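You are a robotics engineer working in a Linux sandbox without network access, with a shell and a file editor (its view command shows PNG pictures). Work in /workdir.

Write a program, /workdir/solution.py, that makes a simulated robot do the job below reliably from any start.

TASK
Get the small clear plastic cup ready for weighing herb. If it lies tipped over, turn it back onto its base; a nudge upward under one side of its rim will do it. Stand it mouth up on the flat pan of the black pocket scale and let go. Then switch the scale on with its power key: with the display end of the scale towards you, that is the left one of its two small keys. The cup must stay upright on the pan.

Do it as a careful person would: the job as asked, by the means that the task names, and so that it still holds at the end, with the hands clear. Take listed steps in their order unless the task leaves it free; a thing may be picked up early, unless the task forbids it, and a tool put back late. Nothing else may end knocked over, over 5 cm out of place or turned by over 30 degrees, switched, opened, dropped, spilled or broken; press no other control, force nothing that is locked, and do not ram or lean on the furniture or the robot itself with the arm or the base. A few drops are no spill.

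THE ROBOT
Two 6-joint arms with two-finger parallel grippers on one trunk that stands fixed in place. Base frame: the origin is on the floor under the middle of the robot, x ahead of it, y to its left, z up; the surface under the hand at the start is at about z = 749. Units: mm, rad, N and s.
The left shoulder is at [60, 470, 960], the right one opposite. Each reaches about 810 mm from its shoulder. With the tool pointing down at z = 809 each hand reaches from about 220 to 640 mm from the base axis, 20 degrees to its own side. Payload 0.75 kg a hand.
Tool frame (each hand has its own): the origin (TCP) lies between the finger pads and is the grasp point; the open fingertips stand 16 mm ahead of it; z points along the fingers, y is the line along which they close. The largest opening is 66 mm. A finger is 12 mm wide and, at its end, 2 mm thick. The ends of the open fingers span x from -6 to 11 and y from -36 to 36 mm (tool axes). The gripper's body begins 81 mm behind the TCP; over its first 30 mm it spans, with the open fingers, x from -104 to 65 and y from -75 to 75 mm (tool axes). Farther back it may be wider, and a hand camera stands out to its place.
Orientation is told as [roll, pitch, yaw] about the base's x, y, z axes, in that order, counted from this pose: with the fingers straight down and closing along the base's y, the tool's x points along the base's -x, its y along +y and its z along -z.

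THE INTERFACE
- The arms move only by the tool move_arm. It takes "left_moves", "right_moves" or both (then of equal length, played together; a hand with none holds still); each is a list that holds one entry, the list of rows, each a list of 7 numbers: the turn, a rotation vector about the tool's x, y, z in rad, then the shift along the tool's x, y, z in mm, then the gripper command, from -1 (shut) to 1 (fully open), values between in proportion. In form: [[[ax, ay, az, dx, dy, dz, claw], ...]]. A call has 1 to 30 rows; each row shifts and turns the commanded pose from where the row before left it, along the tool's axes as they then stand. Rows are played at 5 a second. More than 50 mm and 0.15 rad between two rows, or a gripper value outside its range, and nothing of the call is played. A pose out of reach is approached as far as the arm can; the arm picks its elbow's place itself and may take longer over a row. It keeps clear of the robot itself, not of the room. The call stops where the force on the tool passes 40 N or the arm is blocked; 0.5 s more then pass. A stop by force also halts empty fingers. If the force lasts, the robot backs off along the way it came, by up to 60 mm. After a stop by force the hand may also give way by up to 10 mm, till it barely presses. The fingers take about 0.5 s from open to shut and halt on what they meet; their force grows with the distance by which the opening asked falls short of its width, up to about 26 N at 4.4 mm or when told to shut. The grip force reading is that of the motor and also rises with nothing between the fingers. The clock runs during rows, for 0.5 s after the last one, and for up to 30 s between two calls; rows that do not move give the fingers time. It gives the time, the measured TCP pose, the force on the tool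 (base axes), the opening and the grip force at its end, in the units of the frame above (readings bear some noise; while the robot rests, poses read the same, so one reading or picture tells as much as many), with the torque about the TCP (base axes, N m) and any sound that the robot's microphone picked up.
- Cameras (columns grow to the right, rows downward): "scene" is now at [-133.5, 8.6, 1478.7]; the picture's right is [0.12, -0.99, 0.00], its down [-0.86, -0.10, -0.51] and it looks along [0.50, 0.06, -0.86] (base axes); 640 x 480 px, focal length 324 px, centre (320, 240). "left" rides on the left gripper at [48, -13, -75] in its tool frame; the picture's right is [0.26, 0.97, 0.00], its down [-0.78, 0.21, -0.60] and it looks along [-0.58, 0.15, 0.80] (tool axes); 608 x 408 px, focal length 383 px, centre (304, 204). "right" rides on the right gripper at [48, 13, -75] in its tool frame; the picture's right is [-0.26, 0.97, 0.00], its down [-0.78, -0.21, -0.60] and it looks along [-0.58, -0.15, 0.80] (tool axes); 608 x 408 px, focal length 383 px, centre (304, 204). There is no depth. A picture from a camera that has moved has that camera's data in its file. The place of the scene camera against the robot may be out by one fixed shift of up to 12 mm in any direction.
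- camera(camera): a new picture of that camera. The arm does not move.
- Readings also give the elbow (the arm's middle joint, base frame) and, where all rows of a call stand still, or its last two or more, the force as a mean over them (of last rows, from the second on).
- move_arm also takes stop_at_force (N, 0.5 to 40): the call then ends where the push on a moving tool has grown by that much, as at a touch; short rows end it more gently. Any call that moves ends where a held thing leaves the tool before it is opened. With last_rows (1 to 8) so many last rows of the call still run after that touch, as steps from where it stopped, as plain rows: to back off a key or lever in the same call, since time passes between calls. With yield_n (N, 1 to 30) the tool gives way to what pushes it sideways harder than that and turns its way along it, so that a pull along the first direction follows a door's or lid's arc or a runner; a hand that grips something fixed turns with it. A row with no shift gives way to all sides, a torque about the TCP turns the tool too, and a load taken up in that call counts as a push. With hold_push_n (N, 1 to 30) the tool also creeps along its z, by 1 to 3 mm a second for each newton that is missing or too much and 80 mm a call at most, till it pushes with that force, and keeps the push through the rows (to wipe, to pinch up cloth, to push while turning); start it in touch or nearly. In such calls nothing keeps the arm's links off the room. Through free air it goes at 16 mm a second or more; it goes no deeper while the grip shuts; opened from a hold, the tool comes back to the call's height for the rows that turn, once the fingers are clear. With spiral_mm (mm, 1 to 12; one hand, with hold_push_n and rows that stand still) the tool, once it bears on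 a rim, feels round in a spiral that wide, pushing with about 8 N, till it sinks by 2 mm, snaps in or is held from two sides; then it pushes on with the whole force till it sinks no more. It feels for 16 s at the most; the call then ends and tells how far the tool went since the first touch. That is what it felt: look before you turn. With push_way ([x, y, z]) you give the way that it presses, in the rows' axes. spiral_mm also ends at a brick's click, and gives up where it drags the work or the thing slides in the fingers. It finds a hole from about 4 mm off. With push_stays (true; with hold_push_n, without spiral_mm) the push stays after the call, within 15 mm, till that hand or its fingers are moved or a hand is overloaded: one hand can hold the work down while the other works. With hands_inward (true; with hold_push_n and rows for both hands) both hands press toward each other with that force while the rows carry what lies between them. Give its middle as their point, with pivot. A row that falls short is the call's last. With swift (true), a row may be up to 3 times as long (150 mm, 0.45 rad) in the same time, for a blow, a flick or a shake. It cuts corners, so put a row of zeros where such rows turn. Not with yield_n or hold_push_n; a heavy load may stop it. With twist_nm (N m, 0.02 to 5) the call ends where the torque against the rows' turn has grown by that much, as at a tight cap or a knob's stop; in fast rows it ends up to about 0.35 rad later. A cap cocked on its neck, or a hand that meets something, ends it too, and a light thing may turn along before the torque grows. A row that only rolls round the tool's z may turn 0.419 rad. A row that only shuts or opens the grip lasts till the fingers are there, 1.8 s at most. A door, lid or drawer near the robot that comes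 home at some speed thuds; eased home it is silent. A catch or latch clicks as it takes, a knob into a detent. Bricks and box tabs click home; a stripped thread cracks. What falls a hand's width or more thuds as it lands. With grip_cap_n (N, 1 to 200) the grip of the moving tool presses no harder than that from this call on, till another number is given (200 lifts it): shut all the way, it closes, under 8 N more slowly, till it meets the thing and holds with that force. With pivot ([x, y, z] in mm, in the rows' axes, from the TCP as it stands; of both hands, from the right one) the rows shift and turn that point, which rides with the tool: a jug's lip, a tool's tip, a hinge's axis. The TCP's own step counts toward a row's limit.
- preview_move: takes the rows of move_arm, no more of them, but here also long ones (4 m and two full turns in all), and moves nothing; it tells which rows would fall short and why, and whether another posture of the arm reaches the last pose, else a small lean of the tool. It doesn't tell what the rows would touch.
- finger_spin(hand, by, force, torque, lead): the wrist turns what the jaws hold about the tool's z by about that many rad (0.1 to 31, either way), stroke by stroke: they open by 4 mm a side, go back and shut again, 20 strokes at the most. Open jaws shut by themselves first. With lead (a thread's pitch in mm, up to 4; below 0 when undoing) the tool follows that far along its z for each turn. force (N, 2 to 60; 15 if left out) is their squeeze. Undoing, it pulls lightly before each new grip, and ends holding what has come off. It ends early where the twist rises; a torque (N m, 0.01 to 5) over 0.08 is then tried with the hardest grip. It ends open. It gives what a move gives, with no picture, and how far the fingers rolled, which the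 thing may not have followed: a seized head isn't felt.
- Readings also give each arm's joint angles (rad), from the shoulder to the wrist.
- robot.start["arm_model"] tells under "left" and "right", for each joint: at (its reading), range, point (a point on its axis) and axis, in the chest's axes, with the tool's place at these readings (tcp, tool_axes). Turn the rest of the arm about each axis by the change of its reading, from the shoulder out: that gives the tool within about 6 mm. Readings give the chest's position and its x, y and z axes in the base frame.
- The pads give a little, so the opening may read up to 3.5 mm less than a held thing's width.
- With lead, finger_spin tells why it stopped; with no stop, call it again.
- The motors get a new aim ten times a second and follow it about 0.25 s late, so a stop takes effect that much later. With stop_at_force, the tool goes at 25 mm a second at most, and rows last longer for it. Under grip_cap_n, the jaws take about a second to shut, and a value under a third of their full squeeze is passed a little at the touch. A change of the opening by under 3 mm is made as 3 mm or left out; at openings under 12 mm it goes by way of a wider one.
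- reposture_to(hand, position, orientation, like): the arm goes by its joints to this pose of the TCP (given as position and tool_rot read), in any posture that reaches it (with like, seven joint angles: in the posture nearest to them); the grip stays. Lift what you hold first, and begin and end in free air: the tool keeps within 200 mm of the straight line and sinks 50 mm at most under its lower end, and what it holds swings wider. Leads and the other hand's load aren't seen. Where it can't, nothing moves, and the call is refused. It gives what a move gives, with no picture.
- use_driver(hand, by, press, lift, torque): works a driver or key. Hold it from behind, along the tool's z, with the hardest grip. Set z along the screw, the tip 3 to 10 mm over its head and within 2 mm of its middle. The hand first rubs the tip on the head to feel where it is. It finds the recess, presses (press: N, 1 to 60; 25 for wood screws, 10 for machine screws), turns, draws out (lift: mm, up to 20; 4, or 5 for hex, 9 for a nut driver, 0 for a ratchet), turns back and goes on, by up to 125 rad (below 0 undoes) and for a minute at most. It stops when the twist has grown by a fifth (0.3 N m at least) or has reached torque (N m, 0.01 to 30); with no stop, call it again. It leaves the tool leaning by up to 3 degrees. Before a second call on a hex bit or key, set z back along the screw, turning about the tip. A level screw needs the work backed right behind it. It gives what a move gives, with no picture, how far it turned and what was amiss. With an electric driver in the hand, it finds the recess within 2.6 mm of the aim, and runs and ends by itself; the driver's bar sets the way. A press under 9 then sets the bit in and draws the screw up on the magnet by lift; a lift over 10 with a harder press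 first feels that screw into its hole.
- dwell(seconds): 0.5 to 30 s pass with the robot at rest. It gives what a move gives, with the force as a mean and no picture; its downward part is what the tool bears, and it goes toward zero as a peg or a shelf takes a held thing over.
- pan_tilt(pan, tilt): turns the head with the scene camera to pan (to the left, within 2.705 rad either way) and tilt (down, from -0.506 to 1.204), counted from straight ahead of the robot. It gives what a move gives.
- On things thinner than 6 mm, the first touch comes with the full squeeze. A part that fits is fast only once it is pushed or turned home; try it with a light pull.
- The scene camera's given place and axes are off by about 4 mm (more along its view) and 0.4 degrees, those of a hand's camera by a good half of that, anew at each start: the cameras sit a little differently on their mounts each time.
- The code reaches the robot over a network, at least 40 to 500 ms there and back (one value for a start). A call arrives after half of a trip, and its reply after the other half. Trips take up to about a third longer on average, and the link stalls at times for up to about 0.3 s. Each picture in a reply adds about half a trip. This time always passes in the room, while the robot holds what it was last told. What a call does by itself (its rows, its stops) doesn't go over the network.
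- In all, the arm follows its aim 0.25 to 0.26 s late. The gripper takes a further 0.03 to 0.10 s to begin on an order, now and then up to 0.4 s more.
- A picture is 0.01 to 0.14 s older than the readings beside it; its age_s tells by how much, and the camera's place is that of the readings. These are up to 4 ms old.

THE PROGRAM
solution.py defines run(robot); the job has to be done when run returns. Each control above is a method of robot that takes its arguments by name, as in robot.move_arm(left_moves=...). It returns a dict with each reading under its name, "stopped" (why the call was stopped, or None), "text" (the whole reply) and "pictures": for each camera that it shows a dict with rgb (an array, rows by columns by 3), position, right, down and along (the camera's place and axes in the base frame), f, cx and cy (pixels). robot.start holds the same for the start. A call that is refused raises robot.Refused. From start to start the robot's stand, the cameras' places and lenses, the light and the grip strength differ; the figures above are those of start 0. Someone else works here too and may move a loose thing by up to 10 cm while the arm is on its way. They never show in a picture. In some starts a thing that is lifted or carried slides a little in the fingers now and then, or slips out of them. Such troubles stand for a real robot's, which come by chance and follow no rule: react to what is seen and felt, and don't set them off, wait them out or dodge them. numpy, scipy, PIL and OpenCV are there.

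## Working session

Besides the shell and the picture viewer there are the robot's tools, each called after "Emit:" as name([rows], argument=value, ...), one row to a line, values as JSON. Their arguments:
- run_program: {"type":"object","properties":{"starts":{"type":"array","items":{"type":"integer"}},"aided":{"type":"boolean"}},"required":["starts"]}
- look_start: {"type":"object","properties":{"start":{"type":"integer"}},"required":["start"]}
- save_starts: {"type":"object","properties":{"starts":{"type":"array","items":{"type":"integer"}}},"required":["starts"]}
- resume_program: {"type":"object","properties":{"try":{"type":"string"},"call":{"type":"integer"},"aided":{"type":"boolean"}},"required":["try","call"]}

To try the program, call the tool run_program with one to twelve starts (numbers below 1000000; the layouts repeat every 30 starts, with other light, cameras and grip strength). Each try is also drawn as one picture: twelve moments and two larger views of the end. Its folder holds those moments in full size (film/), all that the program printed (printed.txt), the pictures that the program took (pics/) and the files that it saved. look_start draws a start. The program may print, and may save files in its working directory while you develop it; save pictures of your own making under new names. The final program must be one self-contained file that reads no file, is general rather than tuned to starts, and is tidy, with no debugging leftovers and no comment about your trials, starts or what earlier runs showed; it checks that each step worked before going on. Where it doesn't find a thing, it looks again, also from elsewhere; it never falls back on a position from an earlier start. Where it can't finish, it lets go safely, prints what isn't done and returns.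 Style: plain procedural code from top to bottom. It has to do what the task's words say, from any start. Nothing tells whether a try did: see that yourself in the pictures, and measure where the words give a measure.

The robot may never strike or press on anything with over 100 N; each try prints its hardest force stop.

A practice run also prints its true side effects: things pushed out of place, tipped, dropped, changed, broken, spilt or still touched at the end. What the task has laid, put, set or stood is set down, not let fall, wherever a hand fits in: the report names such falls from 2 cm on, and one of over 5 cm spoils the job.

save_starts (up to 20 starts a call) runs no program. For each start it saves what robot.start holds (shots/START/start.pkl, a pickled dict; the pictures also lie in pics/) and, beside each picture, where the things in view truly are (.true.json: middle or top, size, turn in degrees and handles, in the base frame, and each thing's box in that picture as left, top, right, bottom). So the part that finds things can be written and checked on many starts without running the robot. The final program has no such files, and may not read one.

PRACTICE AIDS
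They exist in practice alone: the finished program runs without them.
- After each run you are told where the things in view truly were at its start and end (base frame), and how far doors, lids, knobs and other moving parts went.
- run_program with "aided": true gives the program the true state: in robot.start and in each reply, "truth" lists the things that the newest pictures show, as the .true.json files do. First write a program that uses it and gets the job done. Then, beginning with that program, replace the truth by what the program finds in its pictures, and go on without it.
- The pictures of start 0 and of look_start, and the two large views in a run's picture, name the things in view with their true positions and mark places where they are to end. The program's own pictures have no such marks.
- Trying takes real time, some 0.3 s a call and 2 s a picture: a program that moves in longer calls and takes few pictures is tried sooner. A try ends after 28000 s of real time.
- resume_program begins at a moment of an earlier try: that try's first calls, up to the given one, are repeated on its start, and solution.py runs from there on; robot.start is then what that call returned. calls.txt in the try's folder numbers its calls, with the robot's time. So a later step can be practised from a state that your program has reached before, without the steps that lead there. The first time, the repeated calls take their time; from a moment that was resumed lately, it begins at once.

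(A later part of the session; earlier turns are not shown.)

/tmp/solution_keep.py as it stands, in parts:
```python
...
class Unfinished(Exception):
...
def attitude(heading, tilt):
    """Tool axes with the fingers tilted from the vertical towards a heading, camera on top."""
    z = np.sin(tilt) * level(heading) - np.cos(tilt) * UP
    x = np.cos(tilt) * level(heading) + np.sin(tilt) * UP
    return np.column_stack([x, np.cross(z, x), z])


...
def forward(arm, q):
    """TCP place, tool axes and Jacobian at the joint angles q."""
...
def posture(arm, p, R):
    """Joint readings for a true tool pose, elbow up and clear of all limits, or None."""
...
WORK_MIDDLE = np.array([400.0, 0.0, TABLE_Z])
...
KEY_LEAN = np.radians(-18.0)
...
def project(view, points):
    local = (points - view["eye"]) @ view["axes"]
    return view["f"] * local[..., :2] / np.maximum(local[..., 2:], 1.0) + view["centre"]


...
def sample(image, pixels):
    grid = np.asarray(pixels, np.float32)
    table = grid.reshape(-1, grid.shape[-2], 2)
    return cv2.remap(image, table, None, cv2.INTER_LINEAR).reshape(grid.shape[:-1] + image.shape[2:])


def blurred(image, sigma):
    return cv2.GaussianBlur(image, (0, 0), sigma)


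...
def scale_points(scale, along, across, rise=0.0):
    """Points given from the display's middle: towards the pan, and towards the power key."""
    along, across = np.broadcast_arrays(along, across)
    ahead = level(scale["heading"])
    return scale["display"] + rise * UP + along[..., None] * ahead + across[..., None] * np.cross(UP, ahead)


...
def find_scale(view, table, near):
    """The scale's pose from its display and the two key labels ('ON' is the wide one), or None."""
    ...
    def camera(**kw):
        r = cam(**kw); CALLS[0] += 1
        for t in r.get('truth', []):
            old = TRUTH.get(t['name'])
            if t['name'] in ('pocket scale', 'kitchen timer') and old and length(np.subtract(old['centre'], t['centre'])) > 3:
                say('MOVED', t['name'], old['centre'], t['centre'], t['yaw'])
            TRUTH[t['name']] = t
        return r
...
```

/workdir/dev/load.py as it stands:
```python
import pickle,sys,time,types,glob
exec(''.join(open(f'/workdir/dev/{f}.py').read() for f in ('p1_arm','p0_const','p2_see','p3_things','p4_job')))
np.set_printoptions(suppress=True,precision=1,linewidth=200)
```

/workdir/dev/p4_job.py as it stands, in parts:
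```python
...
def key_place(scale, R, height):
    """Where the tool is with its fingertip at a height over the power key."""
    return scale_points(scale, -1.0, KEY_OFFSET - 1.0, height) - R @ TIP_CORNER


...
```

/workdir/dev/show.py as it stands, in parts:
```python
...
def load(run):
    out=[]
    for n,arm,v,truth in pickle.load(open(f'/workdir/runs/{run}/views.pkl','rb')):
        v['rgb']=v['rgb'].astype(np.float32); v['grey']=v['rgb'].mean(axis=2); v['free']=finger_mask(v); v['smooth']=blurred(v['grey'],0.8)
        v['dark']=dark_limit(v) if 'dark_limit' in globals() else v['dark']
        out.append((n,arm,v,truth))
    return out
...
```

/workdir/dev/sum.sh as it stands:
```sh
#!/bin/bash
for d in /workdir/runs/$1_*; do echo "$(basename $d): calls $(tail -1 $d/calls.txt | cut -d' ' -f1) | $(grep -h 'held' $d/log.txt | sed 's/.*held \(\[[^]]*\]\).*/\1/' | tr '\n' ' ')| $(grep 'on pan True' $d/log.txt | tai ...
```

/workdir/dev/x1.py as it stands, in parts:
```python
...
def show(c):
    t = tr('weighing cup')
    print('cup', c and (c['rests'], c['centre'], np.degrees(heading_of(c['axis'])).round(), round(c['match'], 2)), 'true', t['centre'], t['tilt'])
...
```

Emit:
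run_program(starts=[21,22,23,24,25,26,27,28,29,15], aided=true)

```text
start 21: the program ran to its end; ended at 94 s after 56 calls; force stops 0; side effects: none; picture: runs/019_start21/film.png
truly, at the start (base frame, mm): weighing cup middle [413.0, 15.0, 767.0], turned -158.0 degrees; scale pan top [443.0, -100.0, 763.0], turned -90.0 degrees; scale power key middle [406.0, -82.0, 761.0], slid to -0.0 (shut 0.0, open 1.0); dial middle [400.0, 110.0, 797.0], turned to -0.0 degrees (shut 0.0, open 355.0); kitchen timer middle [400.0, 110.0, 766.0], turned -90.0 degrees; tea bag middle [560.0, 245.0, 753.0]; scale tare key middle [406.0, -118.0, 761.0], slid to -0.0 (shut 0.0, open 1.0); pocket scale middle [430.0, -100.0, 756.0], turned -90.0 degrees; spare plastic liner sheet middle [615.0, 71.0, 749.0], its own corners [[505.0, 156.0, 749.0], [505.0, -14.0, 749.0], [725.0, -13.0, 750.0], [725.0, 156.0, 749.0]], 100% lying open; tea bag middle [650.0, 235.0, 753.0]; wooden pestle middle [663.0, -323.0, 766.0], turned 16.0 degrees; sponge middle [565.0, 455.0, 765.0]; open filter bag middle [750.0, 295.0, 784.0]; filling beaker middle [750.0, 295.0, 772.0], turned -90.0 degrees; sealed sachet middle [773.0, -36.0, 797.0], turned -94.0 degrees; sealed sachet middle [772.0, -40.0, 797.0], turned -94.0 degrees
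truly, at the end (base frame, mm): weighing cup middle [442.0, -98.0, 781.0], turned -114.0 degrees; scale pan top [442.0, -100.0, 763.0], turned -90.0 degrees; scale power key middle [406.0, -82.0, 761.0], slid to -0.0 (shut 0.0, open 1.0); dial middle [400.0, 110.0, 797.0], turned to -0.0 degrees (shut 0.0, open 355.0); scale tare key middle [406.0, -118.0, 761.0], slid to -0.0 (shut 0.0, open 1.0); kitchen timer middle [400.0, 110.0, 766.0], turned -90.0 degrees; pocket scale middle [430.0, -100.0, 756.0], turned -90.0 degrees; tea bag middle [560.0, 245.0, 753.0]; sponge middle [565.0, 455.0, 765.0]; wooden pestle middle [663.0, -323.0, 766.0], turned 16.0 degrees
truly, parts that move: scale power key slides from 0 (shut) to 1 (open) mm: -0 at the start, -0 to 1 on the way, -0 at the end; dial turns from 0 (shut) to 355 (open) degrees: -0 at the start, -0 to -0 on the way, -0 at the end; scale tare key slides from 0 (shut) to 1 (open) mm: -0 at the start, -0 to -0 on the way, -0 at the end
The cup stands on the pan and the scale is on.

start 22: the program ran to its end; ended at 95 s after 62 calls; force stops 0; side effects: none; picture: runs/019_start22/film.png
truly, at the start (base frame, mm): weighing cup middle [413.0, 14.0, 767.0], turned -158.0 degrees; scale pan top [442.0, -100.0, 763.0], turned -90.0 degrees; dial middle [400.0, 110.0, 797.0], turned to -0.0 degrees (shut 0.0, open 355.0); kitchen timer middle [400.0, 110.0, 766.0], turned -90.0 degrees; tea bag middle [560.0, 245.0, 753.0]; pocket scale middle [430.0, -100.0, 756.0], turned -90.0 degrees; spare plastic liner sheet middle [615.0, 71.0, 749.0], its own corners [[505.0, 156.0, 749.0], [505.0, -14.0, 749.0], [725.0, -14.0, 750.0], [725.0, 156.0, 749.0]], 100% lying open; wooden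 pestle middle [663.0, -323.0, 766.0], turned 16.0 degrees; tea bag middle [650.0, 235.0, 753.0]; wooden mortar middle [646.0, -524.0, 805.0], turned -90.0 degrees; sponge middle [565.0, 455.0, 765.0]; sealed sachet middle [765.0, -185.0, 796.0], turned -94.0 degrees; sealed sachet middle [764.0, -181.0, 797.0], turned -94.0 degrees; sealed sachet middle [766.0, -177.0, 796.0], turned -94.0 degrees; sealed sachet middle [763.0, -163.0, 797.0], turned -94.0 degrees; sealed sachet middle [766.0, -173.0, 797.0], turned -94.0 degrees
truly, at the end (base frame, mm): weighing cup middle [442.0, -99.0, 781.0], turned -118.0 degrees; scale pan top [443.0, -100.0, 763.0], turned -90.0 degrees; scale power key middle [406.0, -82.0, 761.0], slid to -0.0 (shut 0.0, open 1.0); dial middle [400.0, 110.0, 797.0], turned to -0.0 degrees (shut 0.0, open 355.0); scale tare key middle [406.0, -118.0, 761.0], slid to -0.0 (shut 0.0, open 1.0); kitchen timer middle [400.0, 110.0, 766.0], turned -90.0 degrees; pocket scale middle [430.0, -100.0, 756.0], turned -90.0 degrees; tea bag middle [560.0, 245.0, 753.0]; sponge middle [565.0, 455.0, 765.0]; wooden pestle middle [663.0, -323.0, 766.0], turned 16.0 degrees
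truly, parts that move: dial turns from 0 (shut) to 355 (open) degrees: -0 at the start, -0 to -0 on the way, -0 at the end; scale power key slides from 0 (shut) to 1 (open) mm: -0 at the start, -0 to 1 on the way, -0 at the end; scale tare key slides from 0 (shut) to 1 (open) mm: -0 at the start, -0 to -0 on the way, -0 at the end
The cup stands on the pan and the scale is on.

start 23: the program ran to its end; ended at 105 s after 59 calls; force stops 0; side effects: none; picture: runs/019_start23/film.png
truly, at the start (base frame, mm): weighing cup middle [413.0, 14.0, 767.0], turned -158.0 degrees; scale pan top [442.0, -100.0, 763.0], turned -90.0 degrees; scale power key middle [406.0, -82.0, 761.0], slid to -0.0 (shut 0.0, open 1.0); pocket scale middle [430.0, -100.0, 756.0], turned -90.0 degrees; dial middle [400.0, 110.0, 797.0], turned to -0.0 degrees (shut 0.0, open 355.0); kitchen timer middle [400.0, 110.0, 766.0], turned -90.0 degrees; wooden pestle middle [663.0, -323.0, 766.0], turned 16.0 degrees; tea bag middle [560.0, 245.0, 753.0]; sealed sachet middle [763.0, -163.0, 797.0], turned -94.0 degrees; spare plastic liner sheet middle [615.0, 71.0, 749.0], its own corners [[505.0, 156.0, 749.0], [505.0, -14.0, 749.0], [725.0, -14.0, 750.0], [725.0, 156.0, 749.0]], 100% lying open; sealed sachet middle [764.0, -181.0, 797.0], turned -94.0 degrees; sealed sachet middle [763.0, -155.0, 797.0], turned -94.0 degrees; sealed sachet middle [765.0, -185.0, 796.0], turned -94.0 degrees; sealed sachet middle [764.0, -159.0, 796.0], turned -94.0 degrees; sealed sachet middle [763.0, -151.0, 796.0], turned -94.0 degrees; sealed sachet middle [766.0, -177.0, 796.0], turned -94.0 degrees
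truly, at the end (base frame, mm): weighing cup middle [442.0, -94.0, 781.0], turned -119.0 degrees; scale pan top [443.0, -100.0, 763.0], turned -90.0 degrees; scale power key middle [406.0, -82.0, 761.0], slid to -0.0 (shut 0.0, open 1.0); dial middle [400.0, 110.0, 797.0], turned to -0.0 degrees (shut 0.0, open 355.0); kitchen timer middle [400.0, 110.0, 766.0], turned -90.0 degrees; scale tare key middle [406.0, -118.0, 761.0], slid to -0.0 (shut 0.0, open 1.0); pocket scale middle [430.0, -100.0, 756.0], turned -90.0 degrees; tea bag middle [560.0, 245.0, 753.0]; sponge middle [565.0, 455.0, 765.0]; wooden pestle middle [663.0, -323.0, 766.0], turned 16.0 degrees
truly, parts that move: scale power key slides from 0 (shut) to 1 (open) mm: -0 at the start, -0 to 1 on the way, -0 at the end; dial turns from 0 (shut) to 355 (open) degrees: -0 at the start, -0 to -0 on the way, -0 at the end; scale tare key slides from 0 (shut) to 1 (open) mm: -0 at the start, -0 to -0 on the way, -0 at the end
The cup stands on the pan and the scale is on.

start 24: the program ran to its end; ended at 98 s after 62 calls; force stops 0; side effects: none; picture: runs/019_start24/film.png
truly, at the start (base frame, mm): weighing cup middle [413.0, 14.0, 767.0], turned -158.0 degrees; scale pan top [442.0, -100.0, 763.0], turned -90.0 degrees; dial middle [400.0, 110.0, 797.0], turned to -0.0 degrees (shut 0.0, open 355.0); pocket scale middle [430.0, -100.0, 756.0], turned -90.0 degrees; kitchen timer middle [400.0, 110.0, 766.0], turned -90.0 degrees; wooden pestle middle [663.0, -323.0, 766.0], turned 16.0 degrees; tea bag middle [560.0, 245.0, 753.0]; sealed sachet middle [764.0, -181.0, 797.0], turned -94.0 degrees; sealed sachet middle [765.0, -185.0, 796.0], turned -94.0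 degrees; sealed sachet middle [763.0, -163.0, 797.0], turned -94.0 degrees; sealed sachet middle [766.0, -177.0, 796.0], turned -94.0 degrees; sealed sachet middle [766.0, -173.0, 797.0], turned -94.0 degrees; sealed sachet middle [763.0, -155.0, 797.0], turned -94.0 degrees; sealed sachet middle [764.0, -159.0, 796.0], turned -94.0 degrees; sealed sachet middle [766.0, -168.0, 797.0], turned -94.0 degrees; sealed sachet middle [763.0, -151.0, 796.0], turned -94.0 degrees
truly, at the end (base frame, mm): weighing cup middle [444.0, -95.0, 781.0], turned -115.0 degrees; scale pan top [442.0, -100.0, 763.0], turned -91.0 degrees; scale power key middle [406.0, -81.0, 761.0], slid to -0.0 (shut 0.0, open 1.0); dial middle [400.0, 110.0, 797.0], turned to -0.0 degrees (shut 0.0, open 355.0); scale tare key middle [406.0, -117.0, 761.0], slid to -0.0 (shut 0.0, open 1.0); kitchen timer middle [400.0, 110.0, 766.0], turned -90.0 degrees; pocket scale middle [430.0, -99.0, 756.0], turned -91.0 degrees; tea bag middle [560.0, 245.0, 753.0]; sponge middle [565.0, 455.0, 765.0]; wooden pestle middle [663.0, -323.0, 766.0], turned 16.0 degrees
truly, parts that move: dial turns from 0 (shut) to 355 (open) degrees: -0 at the start, -0 to -0 on the way, -0 at the end; scale power key slides from 0 (shut) to 1 (open) mm: -0 at the start, -0 to 1 on the way, -0 at the end; scale tare key slides from 0 (shut) to 1 (open) mm: -0 at the start, -0 to -0 on the way, -0 at the end
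The cup stands on the pan and the scale is on.

start 25: the program ran to its end; ended at 78 s after 57 calls; force stops 0; side effects: none; picture: runs/019_start25/film.png
truly, at the start (base frame, mm): weighing cup middle [413.0, 14.0, 767.0], turned -158.0 degrees; scale pan top [442.0, -100.0, 763.0], turned -90.0 degrees; scale power key middle [406.0, -82.0, 761.0], slid to -0.0 (shut 0.0, open 1.0); dial middle [400.0, 110.0, 797.0], turned to -0.0 degrees (shut 0.0, open 355.0); kitchen timer middle [400.0, 110.0, 766.0], turned -90.0 degrees; scale tare key middle [406.0, -118.0, 761.0], slid to -0.0 (shut 0.0, open 1.0); pocket scale middle [430.0, -100.0, 756.0], turned -90.0 degrees; tea bag middle [560.0, 245.0, 753.0]; spare plastic liner sheet middle [615.0, 71.0, 749.0], its own corners [[505.0, 156.0, 749.0], [505.0, -14.0, 749.0], [725.0, -14.0, 750.0], [725.0, 156.0, 749.0]], 100% lying open; tea bag middle [650.0, 235.0, 753.0]
truly, at the end (base frame, mm): weighing cup middle [444.0, -99.0, 781.0], turned -115.0 degrees; scale pan top [443.0, -100.0, 763.0], turned -90.0 degrees; scale power key middle [406.0, -82.0, 761.0], slid to -0.0 (shut 0.0, open 1.0); dial middle [400.0, 110.0, 797.0], turned to -0.0 degrees (shut 0.0, open 355.0); kitchen timer middle [400.0, 110.0, 766.0], turned -90.0 degrees; scale tare key middle [406.0, -118.0, 761.0], slid to -0.0 (shut 0.0, open 1.0); pocket scale middle [430.0, -100.0, 756.0], turned -90.0 degrees; tea bag middle [560.0, 245.0, 753.0]; sponge middle [565.0, 455.0, 765.0]; wooden pestle middle [663.0, -323.0, 766.0], turned 16.0 degrees
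truly, parts that move: scale power key slides from 0 (shut) to 1 (open) mm: -0 at the start, -0 to 1 on the way, -0 at the end; dial turns from 0 (shut) to 355 (open) degrees: -0 at the start, -0 to -0 on the way, -0 at the end; scale tare key slides from 0 (shut) to 1 (open) mm: -0 at the start, -0 to -0 on the way, -0 at the end
The cup stands on the pan and the scale is on.

start 26: the program ran to its end; ended at 267 s after 166 calls; force stops 0; side effects: none; picture: runs/019_start26/film.png
truly, at the start (base frame, mm): weighing cup middle [413.0, 14.0, 767.0], turned -158.0 degrees; scale pan top [442.0, -100.0, 763.0], turned -90.0 degrees; scale power key middle [406.0, -82.0, 761.0], slid to -0.0 (shut 0.0, open 1.0); dial middle [400.0, 110.0, 797.0], turned to -0.0 degrees (shut 0.0, open 355.0); kitchen timer middle [400.0, 110.0, 766.0], turned -90.0 degrees; scale tare key middle [406.0, -118.0, 761.0], slid to -0.0 (shut 0.0, open 1.0); pocket scale middle [430.0, -100.0, 756.0], turned -90.0 degrees; tea bag middle [560.0, 245.0, 753.0]; spare plastic liner sheet middle [615.0, 71.0, 749.0], its own corners [[505.0, 156.0, 749.0], [505.0, -14.0, 749.0], [725.0, -14.0, 750.0], [725.0, 156.0, 749.0]], 100% lying open; wooden pestle middle [663.0, -323.0, 766.0], turned 16.0 degrees; tea bag middle [650.0, 235.0, 753.0]
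truly, at the end (base frame, mm): weighing cup middle [444.0, -102.0, 781.0], turned -118.0 degrees; scale pan top [442.0, -100.0, 763.0], turned -90.0 degrees; scale power key middle [406.0, -82.0, 761.0], slid to -0.0 (shut 0.0, open 1.0); dial middle [400.0, 110.0, 797.0], turned to -0.0 degrees (shut 0.0, open 355.0); scale tare key middle [406.0, -118.0, 761.0], slid to -0.0 (shut 0.0, open 1.0); kitchen timer middle [400.0, 110.0, 766.0], turned -90.0 degrees; pocket scale middle [430.0, -100.0, 756.0], turned -90.0 degrees; tea bag middle [560.0, 245.0, 753.0]; sponge middle [565.0, 455.0, 765.0]; wooden pestle middle [663.0, -323.0, 766.0], turned 16.0 degrees; wooden mortar middle [646.0, -524.0, 805.0], turned -90.0 degrees
truly, parts that move: scale power key slides from 0 (shut) to 1 (open) mm: -0 at the start, -0 to 1 on the way, -0 at the end; dial turns from 0 (shut) to 355 (open) degrees: -0 at the start, -0 to -0 on the way, -0 at the end; scale tare key slides from 0 (shut) to 1 (open) mm: -0 at the start, -0 to -0 on the way, -0 at the end
Not done: switching the scale on (the same steps failed again and again).

start 27: the program ran to its end; ended at 81 s after 60 calls; force stops 0; side effects: none; picture: runs/019_start27/film.png
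truly, at the start (base frame, mm): weighing cup middle [413.0, 15.0, 767.0], turned -158.0 degrees; scale pan top [443.0, -100.0, 763.0], turned -90.0 degrees; scale power key middle [406.0, -82.0, 761.0], slid to -0.0 (shut 0.0, open 1.0); dial middle [400.0, 110.0, 797.0], turned to -0.0 degrees (shut 0.0, open 355.0); kitchen timer middle [400.0, 110.0, 766.0], turned -90.0 degrees; scale tare key middle [406.0, -118.0, 761.0], slid to -0.0 (shut 0.0, open 1.0); pocket scale middle [430.0, -100.0, 756.0], turned -90.0 degrees; tea bag middle [560.0, 245.0, 753.0]; spare plastic liner sheet middle [615.0, 71.0, 749.0], its own corners [[505.0, 156.0, 749.0], [505.0, -14.0, 749.0], [725.0, -13.0, 750.0], [725.0, 156.0, 749.0]], 100% lying open; tea bag middle [650.0, 235.0, 753.0]; wooden pestle middle [663.0, -323.0, 766.0], turned 16.0 degrees
truly, at the end (base frame, mm): weighing cup middle [444.0, -97.0, 781.0], turned -113.0 degrees; scale pan top [443.0, -100.0, 763.0], turned -89.0 degrees; scale power key middle [406.0, -83.0, 761.0], slid to -0.0 (shut 0.0, open 1.0); dial middle [400.0, 110.0, 797.0], turned to -0.0 degrees (shut 0.0, open 355.0); scale tare key middle [406.0, -119.0, 761.0], slid to -0.0 (shut 0.0, open 1.0); kitchen timer middle [400.0, 110.0, 766.0], turned -90.0 degrees; pocket scale middle [430.0, -100.0, 756.0], turned -89.0 degrees; tea bag middle [560.0, 245.0, 753.0]; sponge middle [565.0, 455.0, 765.0]; wooden pestle middle [663.0, -323.0, 766.0], turned 16.0 degrees
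truly, parts that move: scale power key slides from 0 (shut) to 1 (open) mm: -0 at the start, -0 to 1 on the way, -0 at the end; dial turns from 0 (shut) to 355 (open) degrees: -0 at the start, -0 to -0 on the way, -0 at the end; scale tare key slides from 0 (shut) to 1 (open) mm: -0 at the start, -0 to -0 on the way, -0 at the end
The cup stands on the pan and the scale is on.

start 28: the program ran to its end; ended at 95 s after 69 calls; force stops 0; side effects: none; picture: runs/019_start28/film.png
truly, at the start (base frame, mm): weighing cup middle [413.0, 14.0, 767.0], turned -158.0 degrees; scale pan top [442.0, -100.0, 763.0], turned -90.0 degrees; scale power key middle [406.0, -82.0, 761.0], slid to -0.0 (shut 0.0, open 1.0); dial middle [400.0, 110.0, 797.0], turned to -0.0 degrees (shut 0.0, open 355.0); kitchen timer middle [400.0, 110.0, 766.0], turned -90.0 degrees; scale tare key middle [406.0, -118.0, 761.0], slid to -0.0 (shut 0.0, open 1.0); pocket scale middle [430.0, -100.0, 756.0], turned -90.0 degrees; tea bag middle [560.0, 245.0, 753.0]; spare plastic liner sheet middle [615.0, 71.0, 749.0], its own corners [[505.0, 156.0, 749.0], [505.0, -14.0, 749.0], [725.0, -14.0, 750.0], [725.0, 156.0, 749.0]], 100% lying open; wooden pestle middle [663.0, -323.0, 766.0], turned 16.0 degrees; tea bag middle [650.0, 235.0, 753.0]; sealed sachet middle [763.0, -163.0, 797.0], turned -94.0 degrees; sealed sachet middle [764.0, -181.0, 797.0], turned -94.0 degrees; sealed sachet middle [763.0, -155.0, 797.0], turned -94.0 degrees; sealed sachet middle [765.0, -185.0, 796.0], turned -94.0 degrees
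truly, at the end (base frame, mm): weighing cup middle [442.0, -100.0, 781.0], turned -114.0 degrees; scale pan top [443.0, -100.0, 763.0], turned -90.0 degrees; scale power key middle [406.0, -82.0, 761.0], slid to -0.0 (shut 0.0, open 1.0); dial middle [400.0, 110.0, 797.0], turned to -0.0 degrees (shut 0.0, open 355.0); scale tare key middle [406.0, -118.0, 761.0], slid to -0.0 (shut 0.0, open 1.0); kitchen timer middle [400.0, 110.0, 766.0], turned -90.0 degrees; pocket scale middle [430.0, -100.0, 756.0], turned -90.0 degrees; tea bag middle [560.0, 245.0, 753.0]; sponge middle [565.0, 455.0, 765.0]; wooden pestle middle [663.0, -323.0, 766.0], turned 16.0 degrees; tea bag middle [650.0, 235.0, 753.0]
truly, parts that move: scale power key slides from 0 (shut) to 1 (open) mm: -0 at the start, -0 to 1 on the way, -0 at the end; dial turns from 0 (shut) to 355 (open) degrees: -0 at the start, -0 to -0 on the way, -0 at the end; scale tare key slides from 0 (shut) to 1 (open) mm: -0 at the start, -0 to -0 on the way, -0 at the end
The cup stands on the pan and the scale is on.

start 29: the program ran to its end; ended at 95 s after 58 calls; force stops 0; side effects: none; picture: runs/019_start29/film.png
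truly, at the start (base frame, mm): weighing cup middle [413.0, 15.0, 767.0], turned -158.0 degrees; scale pan top [443.0, -100.0, 763.0], turned -90.0 degrees; scale power key middle [406.0, -82.0, 761.0], slid to -0.0 (shut 0.0, open 1.0); dial middle [400.0, 110.0, 797.0], turned to -0.0 degrees (shut 0.0, open 355.0); kitchen timer middle [400.0, 110.0, 766.0], turned -90.0 degrees; pocket scale middle [430.0, -100.0, 756.0], turned -90.0 degrees; wooden pestle middle [663.0, -323.0, 766.0], turned 16.0 degrees; tea bag middle [560.0, 245.0, 753.0]; spare plastic liner sheet middle [615.0, 71.0, 749.0], its own corners [[505.0, 156.0, 749.0], [505.0, -14.0, 749.0], [725.0, -13.0, 750.0], [725.0, 156.0, 749.0]], 100% lying open; wooden mortar middle [646.0, -524.0, 805.0], turned -90.0 degrees; sealed sachet middle [764.0, -181.0, 797.0], turned -94.0 degrees; sealed sachet middle [765.0, -185.0, 796.0], turned -94.0 degrees; tea bag middle [650.0, 235.0, 753.0]; sealed sachet middle [763.0, -163.0, 797.0], turned -94.0 degrees; sealed sachet middle [766.0, -177.0, 796.0], turned -94.0 degrees; sealed sachet middle [766.0, -173.0, 797.0], turned -94.0 degrees
truly, at the end (base frame, mm): weighing cup middle [442.0, -99.0, 781.0], turned -114.0 degrees; scale pan top [443.0, -100.0, 763.0], turned -90.0 degrees; scale power key middle [406.0, -82.0, 761.0], slid to -0.0 (shut 0.0, open 1.0); dial middle [400.0, 110.0, 797.0], turned to -0.0 degrees (shut 0.0, open 355.0); scale tare key middle [406.0, -118.0, 761.0], slid to -0.0 (shut 0.0, open 1.0); kitchen timer middle [400.0, 110.0, 766.0], turned -90.0 degrees; pocket scale middle [430.0, -100.0, 756.0], turned -90.0 degrees; tea bag middle [560.0, 245.0, 753.0]; sponge middle [565.0, 455.0, 765.0]; wooden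 pestle middle [663.0, -323.0, 766.0], turned 16.0 degrees
truly, parts that move: scale power key slides from 0 (shut) to 1 (open) mm: -0 at the start, -0 to 1 on the way, -0 at the end; dial turns from 0 (shut) to 355 (open) degrees: -0 at the start, -0 to -0 on the way, -0 at the end; scale tare key slides from 0 (shut) to 1 (open) mm: -0 at the start, -0 to -0 on the way, -0 at the end
The cup stands on the pan and the scale is on.

start 15: the program ran to its end; ended at 85 s after 56 calls; force stops 0; side effects: none; picture: runs/019_start15/film.png
truly, at the start (base frame, mm): weighing cup middle [413.0, 15.0, 767.0], turned -158.0 degrees; scale pan top [443.0, -100.0, 763.0], turned -90.0 degrees; scale power key middle [406.0, -82.0, 761.0], slid to -0.0 (shut 0.0, open 1.0); dial middle [400.0, 110.0, 797.0], turned to -0.0 degrees (shut 0.0, open 355.0); kitchen timer middle [400.0, 110.0, 766.0], turned -90.0 degrees; scale tare key middle [406.0, -118.0, 761.0], slid to -0.0 (shut 0.0, open 1.0); pocket scale middle [430.0, -100.0, 756.0], turned -90.0 degrees; tea bag middle [560.0, 245.0, 753.0]; spare plastic liner sheet middle [615.0, 71.0, 749.0], its own corners [[505.0, 156.0, 749.0], [505.0, -14.0, 749.0], [725.0, -13.0, 750.0], [725.0, 156.0, 749.0]], 100% lying open; wooden pestle middle [663.0, -323.0, 766.0], turned 16.0 degrees; tea bag middle [650.0, 235.0, 753.0]
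truly, at the end (base frame, mm): weighing cup middle [444.0, -97.0, 781.0], turned -118.0 degrees; scale pan top [442.0, -100.0, 763.0], turned -90.0 degrees; scale power key middle [406.0, -82.0, 761.0], slid to -0.0 (shut 0.0, open 1.0); dial middle [400.0, 110.0, 797.0], turned to -0.0 degrees (shut 0.0, open 355.0); scale tare key middle [406.0, -118.0, 761.0], slid to -0.0 (shut 0.0, open 1.0); kitchen timer middle [400.0, 110.0, 766.0], turned -90.0 degrees; pocket scale middle [430.0, -100.0, 756.0], turned -90.0 degrees; tea bag middle [560.0, 245.0, 753.0]; sponge middle [565.0, 455.0, 765.0]
truly, parts that move: scale power key slides from 0 (shut) to 1 (open) mm: -0 at the start, -0 to 1 on the way, -0 at the end; dial turns from 0 (shut) to 355 (open) degrees: -0 at the start, -0 to -0 on the way, -0 at the end; scale tare key slides from 0 (shut) to 1 (open) mm: -0 at the start, -0 to -0 on the way, -0 at the end
The cup stands on the pan and the scale is on.
```

```bash
cd /workdir && dev/sum.sh 019 | cut -c1-200; sed -n 8,45p runs/019_start26/log.txt | cut -c1-150; echo; sed -n 10,30p runs/019_start23/log.txt | cut -c1-150;  echo; sed -n 10,30p runs/019_start28/log.txt | cut -c1-150
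```

```text
019_start15: calls 56 | [ 1.2  0.1 -3.8] |  [1.4 2.2 0.6] | The cup stands on the pan and the scale is on. 
[22]   scale None true ([430.0, -100.0, 756.0], 0, -90.0)
019_start21: calls 56 | [ 2.1 -0.  -0.1] |  [-0.7  0.8  0.6] | The cup stands on the pan and the scale is on. 
[22]   scale None true ([430.0, -100.0, 756.0], 0, -90.0)
019_start22: calls 62 | [ 2.4  0.  -0.7] |  [-0.4  0.1  0.3] | The cup stands on the pan and the scale is on. 
[26]   scale None true ([430.0, -100.0, 756.0], 0, -90.0)
019_start23: calls 59 | [ 0.6  0.2 -6.6] |  [-0.7  4.9 -0.1] | The cup stands on the pan and the scale is on. 
[22]   scale None true ([430.0, -100.0, 756.0], 0, -90.0)
019_start24: calls 62 | [ 2.1  0.1 -0.6] |  [1.7 3.6 1.5] | The cup stands on the pan and the scale is on. 
[23]   scale None true ([430.0, -100.0, 756.0], 0, -90.0)
019_start25: calls 57 | [ 2.6  0.2 -0.2] |  [ 0.9 -0.1  0.9] | The cup stands on the pan and the scale is on. 
[22]   scale None true ([430.0, -100.0, 756.0], 0, -90.0)
019_start26: calls 166 | [1.8 0.  0.5] |  [ 1.5 -2.4  0.3] | Not done: switching the scale on (the same steps failed again and again). 
[23]   scale None true ([430.0, -100.0, 756.0], 0, -90.0)
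019_start27: calls 60 | [-0.5  0.2  1. ] |  [0.8 2.3 0.5] | The cup stands on the pan and the scale is on. 
[24]   scale None true ([430.0, -100.0, 756.0], 0, -90.0)
019_start28: calls 69 | [ 3.  -0.  -0.1] |  [-0.6 -1.1  1.1] | The cup stands on the pan and the scale is on. 
[22]   scale None true ([430.0, -100.0, 756.0], 0, -90.0)
019_start29: calls 58 | [ 2.3  0.2 -0.6] |  [-0.7  0.7  0.5] | The cup stands on the pan and the scale is on. 
[22]   scale None true ([430.0, -100.0, 756.0], 0, -90.0)
[23]   scale None true ([430.0, -100.0, 756.0], 0, -90.0)
[24] choose seek ('right', 85)
[26]   scale (([389.8, -86.4, 767.7]), 1.8, False) true ([430.0, -100.0, 756.0], 0, -90.0)
[26] on pan False [-38.8 145.7 -14.4]
[26] choose move_cup ('right', 85)
[30]   cup (([387.1,  60.8, 770.8]), -127, 1.0, 1.0, 1.0) true ([409.0, 48.0, 766.0], 0, -118.0)
[36] picked [387.1  60.8 753.3] 38.9
[39]   scale (([390.3, -86.4, 767.8]), 1.8, False) true ([430.0, -100.0, 756.0], 0, -90.0)
[41]   held [1.8 0.  0.5] 38.4 ([445.0, -100.0, 797.0], 1, -118.0)
[46] choose seek ('right', 85)
[49]   cup (([428. , -87.8, 786.7]), 105, 1.0, 1.0, 1.0) true ([444.0, -102.0, 781.0], 0, -118.0)
[49]   scale (([390. , -86.6, 768.1]), 1.8, False) true ([430.0, -100.0, 756.0], 0, -90.0)
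[49] on pan True [ 1.5 -2.3  0.1]
[49] choose press_power_key ('right', 172)
[53]   scale (([388.6, -86.7, 766.3]), 1.5, False) true ([430.0, -100.0, 756.0], 0, -90.0)
[58] choose seek ('right', 85)
[62]   cup (([427.7, -87.8, 786.7]), 114, 1.0, 1.0, 1.0) true ([444.0, -102.0, 781.0], 0, -118.0)
[62]   scale (([389.6, -86.6, 767.7]), 1.8, False) true ([430.0, -100.0, 756.0], 0, -90.0)
[62] on pan True [ 1.6 -2.4  0.5]
[62] choose press_power_key ('right', 172)
[66]   scale (([388.6, -86.8, 766. ]), 1.5, True) true ([430.0, -100.0, 756.0], 0, -90.0)
[66] choose seek ('right', 85)
[70]   cup (([427.8, -87.9, 787. ]), 100, 1.0, 1.0, 1.0) true ([444.0, -102.0, 781.0], 0, -118.0)
[70]   scale (([389.8, -86.7, 768. ]), 1.9, False) true ([430.0, -100.0, 756.0], 0, -90.0)
[70] on pan True [ 1.6 -2.4  0.4]
[70] choose press_power_key ('right', 172)
[74]   scale (([388.6, -87.2, 766. ]), 1.5, True) true ([430.0, -100.0, 756.0], 0, -90.0)
[74] choose seek ('right', 85)
[78]   cup (([428. , -88. , 786.8]), 112, 1.0, 1.0, 1.0) true ([444.0, -102.0, 781.0], 0, -118.0)
[78]   scale (([389.9, -86.8, 767.6]), 1.8, False) true ([430.0, -100.0, 756.0], 0, -90.0)
[78] on pan True [ 1.6 -2.5  0.7]
[78] choose press_power_key ('right', 172)
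[82]   scale (([388.5, -87. , 766.2]), 1.3, True) true ([430.0, -100.0, 756.0], 0, -90.0)
[82] choose seek ('right', 85)
[86]   cup (([428. , -87.9, 786.7]), 103, 1.0, 0.99, 1.0) true ([444.0, -102.0, 781.0], 0, -118.0)
[86]   scale (([389.8, -86.6, 767.4]), 1.9, False) true ([430.0, -100.0, 756.0], 0, -90.0)
[86] on pan True [ 1.7 -2.5  0.8]
[86] choose press_power_key ('right', 172)

[25]   scale (([405.1, -97.5, 759.9]), 0.5, False) true ([430.0, -100.0, 756.0], 0, -90.0)
[25] on pan False [-36.3 148.5 -14. ]
[25] choose move_cup ('right', 85)
[29]   cup (([405.4,  51.3, 763.7]), -36, 1.0, 0.99, 1.0) true ([407.0, 49.0, 766.0], 0, -115.0)
[32] picked [405.4  51.3 746.2] 38.6
[35]   scale (([405.1, -97.8, 760.3]), 0.4, False) true ([430.0, -100.0, 756.0], 0, -90.0)
[37]   held [ 0.6  0.2 -6.6] 36.1 ([444.0, -101.0, 800.0], 10, -119.0)
[42] choose seek ('right', 85)
[45]   cup (([439.8, -93.2, 779.1]), 9, 1.0, 1.0, 1.0) true ([441.0, -96.0, 781.0], 0, -117.0)
[45]   scale (([404.9, -97.4, 760.7]), 0.5, False) true ([430.0, -100.0, 756.0], 0, -90.0)
[45] on pan True [-1.5  3.9 -0.1]
[45] choose press_power_key ('right', 170)
[50]   scale (([404.6, -97.9, 759.8]), 0.2, False) true ([430.0, -100.0, 756.0], 0, -90.0)
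[54] choose seek ('right', 85)
[58]   cup (([440.6, -92.3, 779. ]), 23, 1.0, 0.99, 1.0) true ([442.0, -94.0, 781.0], 0, -119.0)
[58]   scale (([404.9, -97.3, 760.5]), 0.3, True) true ([430.0, -100.0, 756.0], 0, -90.0)
[58] on pan True [-0.7  4.9 -0.1]

[25]   scale (([397.5, -92.2, 762.1]), 1.4, False) true ([430.0, -100.0, 756.0], 0, -90.0)
[25] on pan False [-38.4 146.7 -12.2]
[25] choose move_cup ('right', 85)
[29]   cup (([395.6,  56.1, 767.1]), -40, 1.0, 1.0, 1.0) true ([406.0, 48.0, 766.0], 0, -113.0)
[35] picked [395.6  56.1 749.6] 38.9
[38]   scale (([397.5, -91.8, 761.9]), 1.3, False) true ([430.0, -100.0, 756.0], 0, -90.0)
[40]   held [ 3.  -0.  -0.1] 38.3 ([440.0, -99.0, 794.0], 1, -113.0)
[44] choose seek ('right', 85)
[47]   cup (([433.5, -92.1, 781.5]), 47, 1.0, 0.93, 1.0) true ([442.0, -100.0, 781.0], 0, -114.0)
[47]   scale (([397.5, -92.1, 762.4]), 1.3, False) true ([430.0, -100.0, 756.0], 0, -90.0)
[47] on pan True [-0.5 -0.8  0.6]
[47] choose press_power_key ('right', 171)
[51]   scale (([396.7, -92.4, 761.6]), 1.4, False) true ([430.0, -100.0, 756.0], 0, -90.0)
[54] choose seek ('right', 85)
[58]   cup (([433.8, -92.3, 782. ]), 61, 1.0, 0.97, 1.0) true ([442.0, -100.0, 781.0], 0, -114.0)
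[58]   scale (([397.8, -92. , 762.2]), 1.4, False) true ([430.0, -100.0, 756.0], 0, -90.0)
[58] on pan True [-0.5 -1.2  1.3]
[58] choose press_power_key ('right', 171)
[64]   scale (([396.7, -92.3, 761.9]), 1.0, True) true ([430.0, -100.0, 756.0], 0, -90.0)
[64] choose seek ('right', 85)
[68]   cup (([433.6, -91.9, 781.8]), 44, 1.0, 0.94, 1.0) true ([442.0, -100.0, 781.0], 0, -114.0)
```

```bash
cd /workdir && python3 dev/show.py 019_start26:62,66 019_start28:58 019_start23:35,37 019_start15:$(grep held runs/019_start15/log.txt | sed 's/\[\([0-9]*\)\].*/\1/')
```

```text
(no output)
```

View /tmp/m.png

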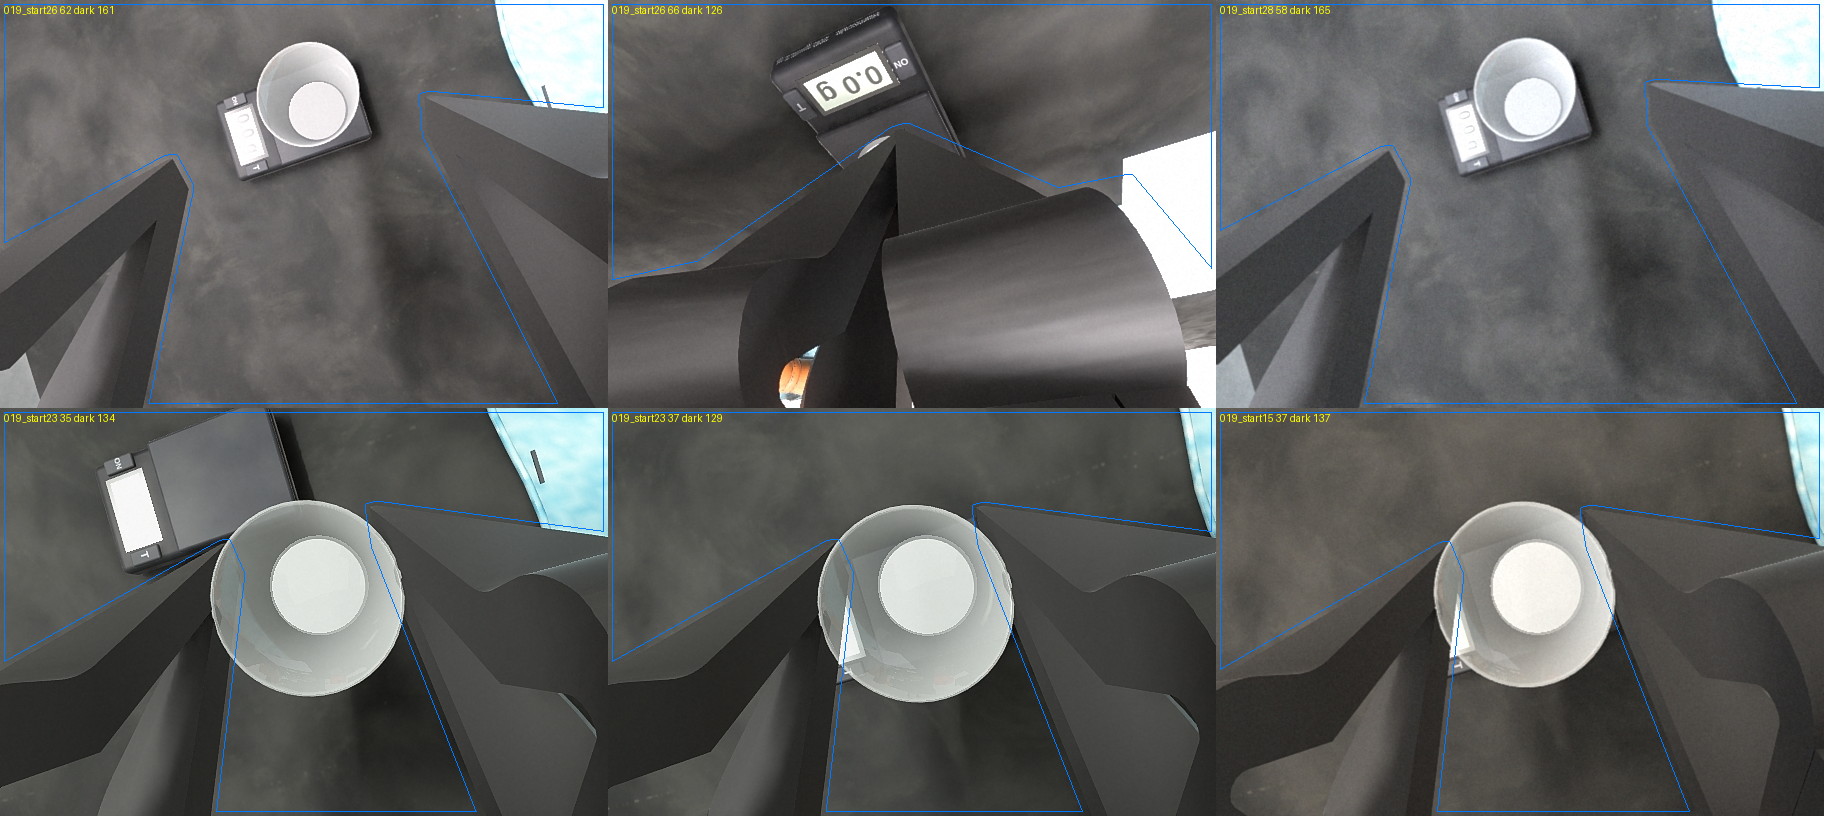

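```bash
cd /workdir && for d in runs/019_* ; do echo "$(basename $d) $(grep -B2 'on pan True' $d/log.txt | grep '  cup' | head -2 | sed 's/.*cup ((\(\[[^]]*\]\).*true/\1/' | tr '\n' ' ')"; done; cat > /tmp/dig.py <<'E'
exec(open('/workdir/dev/show.py').read().split("if __name__")[0])
import os,re
rows=[]
for d in sorted(glob.glob('/workdir/runs/019_*')+glob.glob('/workdir/runs/012_*')):
    run=os.path.basename(d)
    log=open(d+'/log.txt').read()
    calls={int(m) for m in re.findall(r'\[(\d+)\]   scale \(',log)}
    press=int(re.search(r'\[(\d+)\] choose press',log).group(1))
    V=[v for v in load(run) if v[0] in calls][:8]
    first=min(v[0] for v in V if v[0]>press)
    for n,arm,v,t in V:
        s=find_scale(v,arm['table'],WORK_MIDDLE)
        along, across = np.meshgrid(np.arange(-4.0, 4.1, 0.2), np.arange(-10.5, 10.6, 0.2), indexing="ij")
        patch = blurred(sample(v["grey"], project(v, scale_points(s, along, across))), 1.0)
        ink = cv2.morphologyEx(patch, cv2.MORPH_BLACKHAT, np.ones((15, 15), np.uint8))/np.median(patch)
        rows.append((n>first, v['width']<5, run, n, np.median(patch), np.percentile(ink,88), np.percentile(ink,95)))
for on in (False,True):
    for close in (False,True):
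        r=[x for x in rows if x[0]==on and x[1]==close]
        r.sort(key=lambda x:x[5] if on else -x[5])
        print(on,close,len(r),[(x[2][-2:],x[3],round(float(x[4])),round(float(x[5]),3),round(float(x[6]),3)) for x in r[:8]])
print(sorted(round(float(x[4])) for x in rows if x[1]))
E
python3 /tmp/dig.py
```

```text
019_start15 [446.2, -93.7, 781.4] ([444.0, -97.0, 781.0], 0, -117.0) [446.1, -93.9, 781.3] ([444.0, -97.0, 781.0], 0, -118.0) 
019_start21 [ 437.1, -103.5,  779.4] ([442.0, -98.0, 781.0], 0, -114.0) [ 437.1, -103.6,  779.5] ([442.0, -98.0, 781.0], 0, -114.0) 
019_start22 [438.3, -97.2, 779.1] ([442.0, -99.0, 781.0], 0, -118.0) [438.4, -97.2, 778.9] ([442.0, -99.0, 781.0], 0, -118.0) 
019_start23 [439.8, -93.2, 779.1] ([441.0, -96.0, 781.0], 0, -117.0) [440.6, -92.3, 779. ] ([442.0, -94.0, 781.0], 0, -119.0) 
019_start24 [442.2, -91.3, 779.7] ([444.0, -95.0, 781.0], 0, -114.0) [442.3, -91.4, 779.8] ([444.0, -95.0, 781.0], 0, -115.0) 
019_start25 [438.4, -85.5, 783.1] ([443.0, -99.0, 781.0], 0, -114.0) [438.3, -85.3, 783.2] ([444.0, -99.0, 781.0], 0, -115.0) 
019_start26 [428. , -87.8, 786.7] ([444.0, -102.0, 781.0], 0, -118.0) [427.7, -87.8, 786.7] ([444.0, -102.0, 781.0], 0, -118.0) 
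019_start27 [435. , -94.9, 779.4] ([443.0, -99.0, 781.0], 0, -114.0) [435.6, -92.6, 779.5] ([444.0, -97.0, 781.0], 0, -113.0) 
019_start28 [433.5, -92.1, 781.5] ([442.0, -100.0, 781.0], 0, -114.0) [433.8, -92.3, 782. ] ([442.0, -100.0, 781.0], 0, -114.0) 
019_start29 [441.1, -92.7, 782.8] ([442.0, -99.0, 781.0], 0, -114.0) [440.7, -92.2, 782.9] ([442.0, -99.0, 781.0], 0, -114.0) 
False False 66 [('25', 35, 206, 0.015, 0.017), ('25', 44, 214, 0.013, 0.015), ('15', 25, 246, 0.012, 0.015), ('25', 25, 212, 0.012, 0.015), ('14', 25, 234, 0.011, 0.013), ('21', 44, 236, 0.011, 0.013), ('24', 26, 232, 0.011, 0.013), ('24', 47, 232, 0.01, 0.013)]
False True 22 [('10', 49, 204, 0.028, 0.054), ('15', 51, 245, 0.019, 0.032), ('25', 49, 197, 0.014, 0.017), ('15', 48, 229, 0.013, 0.026), ('12', 50, 253, 0.012, 0.021), ('28', 51, 253, 0.012, 0.018), ('14', 48, 202, 0.01, 0.014), ('21', 48, 242, 0.01, 0.014)]
True False 28 [('26', 70, 255, 0.008, 0.026), ('26', 62, 254, 0.037, 0.062), ('28', 58, 253, 0.055, 0.085), ('27', 59, 252, 0.105, 0.133), ('11', 56, 231, 0.115, 0.149), ('28', 68, 252, 0.122, 0.156), ('12', 57, 250, 0.184, 0.223), ('t9', 59, 246, 0.186, 0.218)]
True True 3 [('28', 64, 249, 0.381, 0.43), ('26', 74, 246, 0.478, 0.52), ('26', 66, 236, 0.491, 0.532)]
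[197, 202, 204, 211, 212, 218, 220, 223, 227, 229, 231, 235, 236, 236, 242, 243, 245, 246, 247, 249, 249, 253, 253, 254, 255]
```

```bash
cd /workdir && grep -E "press|scale \(" runs/019_start27/log.txt | tail -4 | cut -c1-120; sed -n 48,58p runs/019_start27/calls.txt; sed -n 49,55p runs/019_start23/calls.txt; cat > solution.py <<'E'
def run(robot):
    r = robot.camera(camera="right")
    for t in r.get("truth", []):
        if t["name"] in ("weighing cup","pocket scale","scale power key"): print(t["name"], t.get("centre"), t.get("tilt"), t.get("now"))
    print(robot.start["right_position"], robot.start["right_tool_rot"])
E
python3 - <<'E'
exec(open('/workdir/dev/show.py').read().split("if __name__")[0])
for run in ('019_start27','019_start23'):
    for n,arm,v,t in load(run):
        if v['width']<5 and n>40:
            s=find_scale(v,arm['table'],WORK_MIDDLE)
            R=attitude(s['heading']+np.radians(170),KEY_LEAN)
            print(run,n,'reading at touch',forward(arm,posture(arm,key_place(s,R,0.0),R))[0], 'now',arm['read'][0], 'lag',1000*arm['lag'])
E
```

```text
[46]   scale (([397.9, -95.1, 759.4]), 1.0, False) true ([430.0, -100.0, 756.0], 0, -90.0)
[46] choose press_power_key ('right', 171)
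[50]   scale (([397.4, -96.9, 759.1]), 0.7, False) true ([430.0, -100.0, 756.0], 0, -90.0)
[59]   scale (([398.3, -96.1, 760.5]), 1.9, True) true ([430.0, -100.0, 756.0], 0, -89.0)
48 61.9 s move_arm
49 63.3 s move_arm
50 63.4 s camera
51 64.8 s move_arm
52 65.8 s move_arm
53 66.7 s move_arm
54 68.5 s move_arm
55 69.7 s move_arm
56 71.3 s move_arm
57 72.6 s move_arm
58 76.4 s move_arm
49 84.1 s move_arm
50 84.5 s camera
51 86.5 s move_arm
52 87.8 s move_arm
53 89.9 s move_arm
54 91.4 s move_arm
55 93.4 s move_arm
019_start27 50 reading at touch [404.8 -76.4 782.4] now [406.3 -74.4 811.4] lag [[ -1.8 -18.4  -7.9  -6.1  -7.1  -2. ]
 [  3.5   5.9   8.   -0.9   7.2   5.3]]
019_start23 50 reading at touch [408.2 -82.2 780.7] now [409.4 -80.5 810. ] lag [[ -3.5 -14.8  -8.7   0.4  -3.9  -5.5]
 [  1.9  12.8   4.8   6.6   3.8   0.5]]
```

Emit:
resume_program(try="019_start27", call=54, aided=true)

```text
start 27: the program ran to its end; ended at 69 s after 1 calls; force stops 0; side effects: scale power is still touched; picture: runs/020_start27/film.png
truly, at the start (base frame, mm): weighing cup middle [413.0, 15.0, 767.0], turned -158.0 degrees; scale pan top [443.0, -100.0, 763.0], turned -90.0 degrees; scale power key middle [406.0, -82.0, 761.0], slid to -0.0 (shut 0.0, open 1.0); dial middle [400.0, 110.0, 797.0], turned to -0.0 degrees (shut 0.0, open 355.0); kitchen timer middle [400.0, 110.0, 766.0], turned -90.0 degrees; scale tare key middle [406.0, -118.0, 761.0], slid to -0.0 (shut 0.0, open 1.0); pocket scale middle [430.0, -100.0, 756.0], turned -90.0 degrees; tea bag middle [560.0, 245.0, 753.0]; spare plastic liner sheet middle [615.0, 71.0, 749.0], its own corners [[505.0, 156.0, 749.0], [505.0, -14.0, 749.0], [725.0, -13.0, 750.0], [725.0, 156.0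, 749.0]], 100% lying open; tea bag middle [650.0, 235.0, 753.0]; wooden pestle middle [663.0, -323.0, 766.0], turned 16.0 degrees
truly, at the end (base frame, mm): weighing cup middle [443.0, -99.0, 781.0], turned -114.0 degrees; scale pan top [442.0, -100.0, 763.0], turned -90.0 degrees; scale power key middle [406.0, -82.0, 760.0], slid to 1.0 (shut 0.0, open 1.0); pocket scale middle [430.0, -100.0, 756.0], turned -90.0 degrees; scale tare key middle [406.0, -118.0, 761.0], slid to -0.0 (shut 0.0, open 1.0); kitchen timer middle [400.0, 110.0, 766.0], turned -90.0 degrees; dial middle [400.0, 110.0, 797.0], turned to -0.0 degrees (shut 0.0, open 355.0); spare plastic liner sheet middle [615.0, 71.0, 749.0], its own corners [[505.0, 156.0, 749.0], [505.0, -14.0, 749.0], [725.0, -13.0, 750.0], [725.0, 156.0, 749.0]], 100% lying open; wooden pestle middle [663.0, -323.0, 766.0], turned 16.0 degrees; sealed sachet middle [766.0, -108.0, 797.0], turned -94.0 degrees; sealed sachet middle [766.0, -112.0, 796.0], turned -94.0 degrees; sealed sachet middle [767.0, -100.0, 797.0], turned -94.0 degrees; sealed sachet middle [767.0, -104.0, 796.0], turned -94.0 degrees; sealed sachet middle [766.0, -120.0, 797.0], turned -94.0 degrees; sealed sachet middle [768.0, -95.0, 795.0], turned -94.0 degrees; sealed sachet middle [768.0, -90.0, 797.0], turned -94.0 degrees
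truly, parts that move: scale power key slides from 0 (shut) to 1 (open) mm: -0 at the start, -0 to 1 on the way, 1 at the end; dial turns from 0 (shut) to 355 (open) degrees: -0 at the start, -0 to -0 on the way, -0 at the end; scale tare key slides from 0 (shut) to 1 (open) mm: -0 at the start, -0 to -0 on the way, -0 at the end
weighing cup [443.0, -99.0, 781.0] 0 None
scale power key [406.0, -82.0, 760.0] None 1.0
pocket scale [430.0, -100.0, 756.0] 0 None
[404.8, -77.1, 780.6] [0.026, -0.34, -0.154]
```

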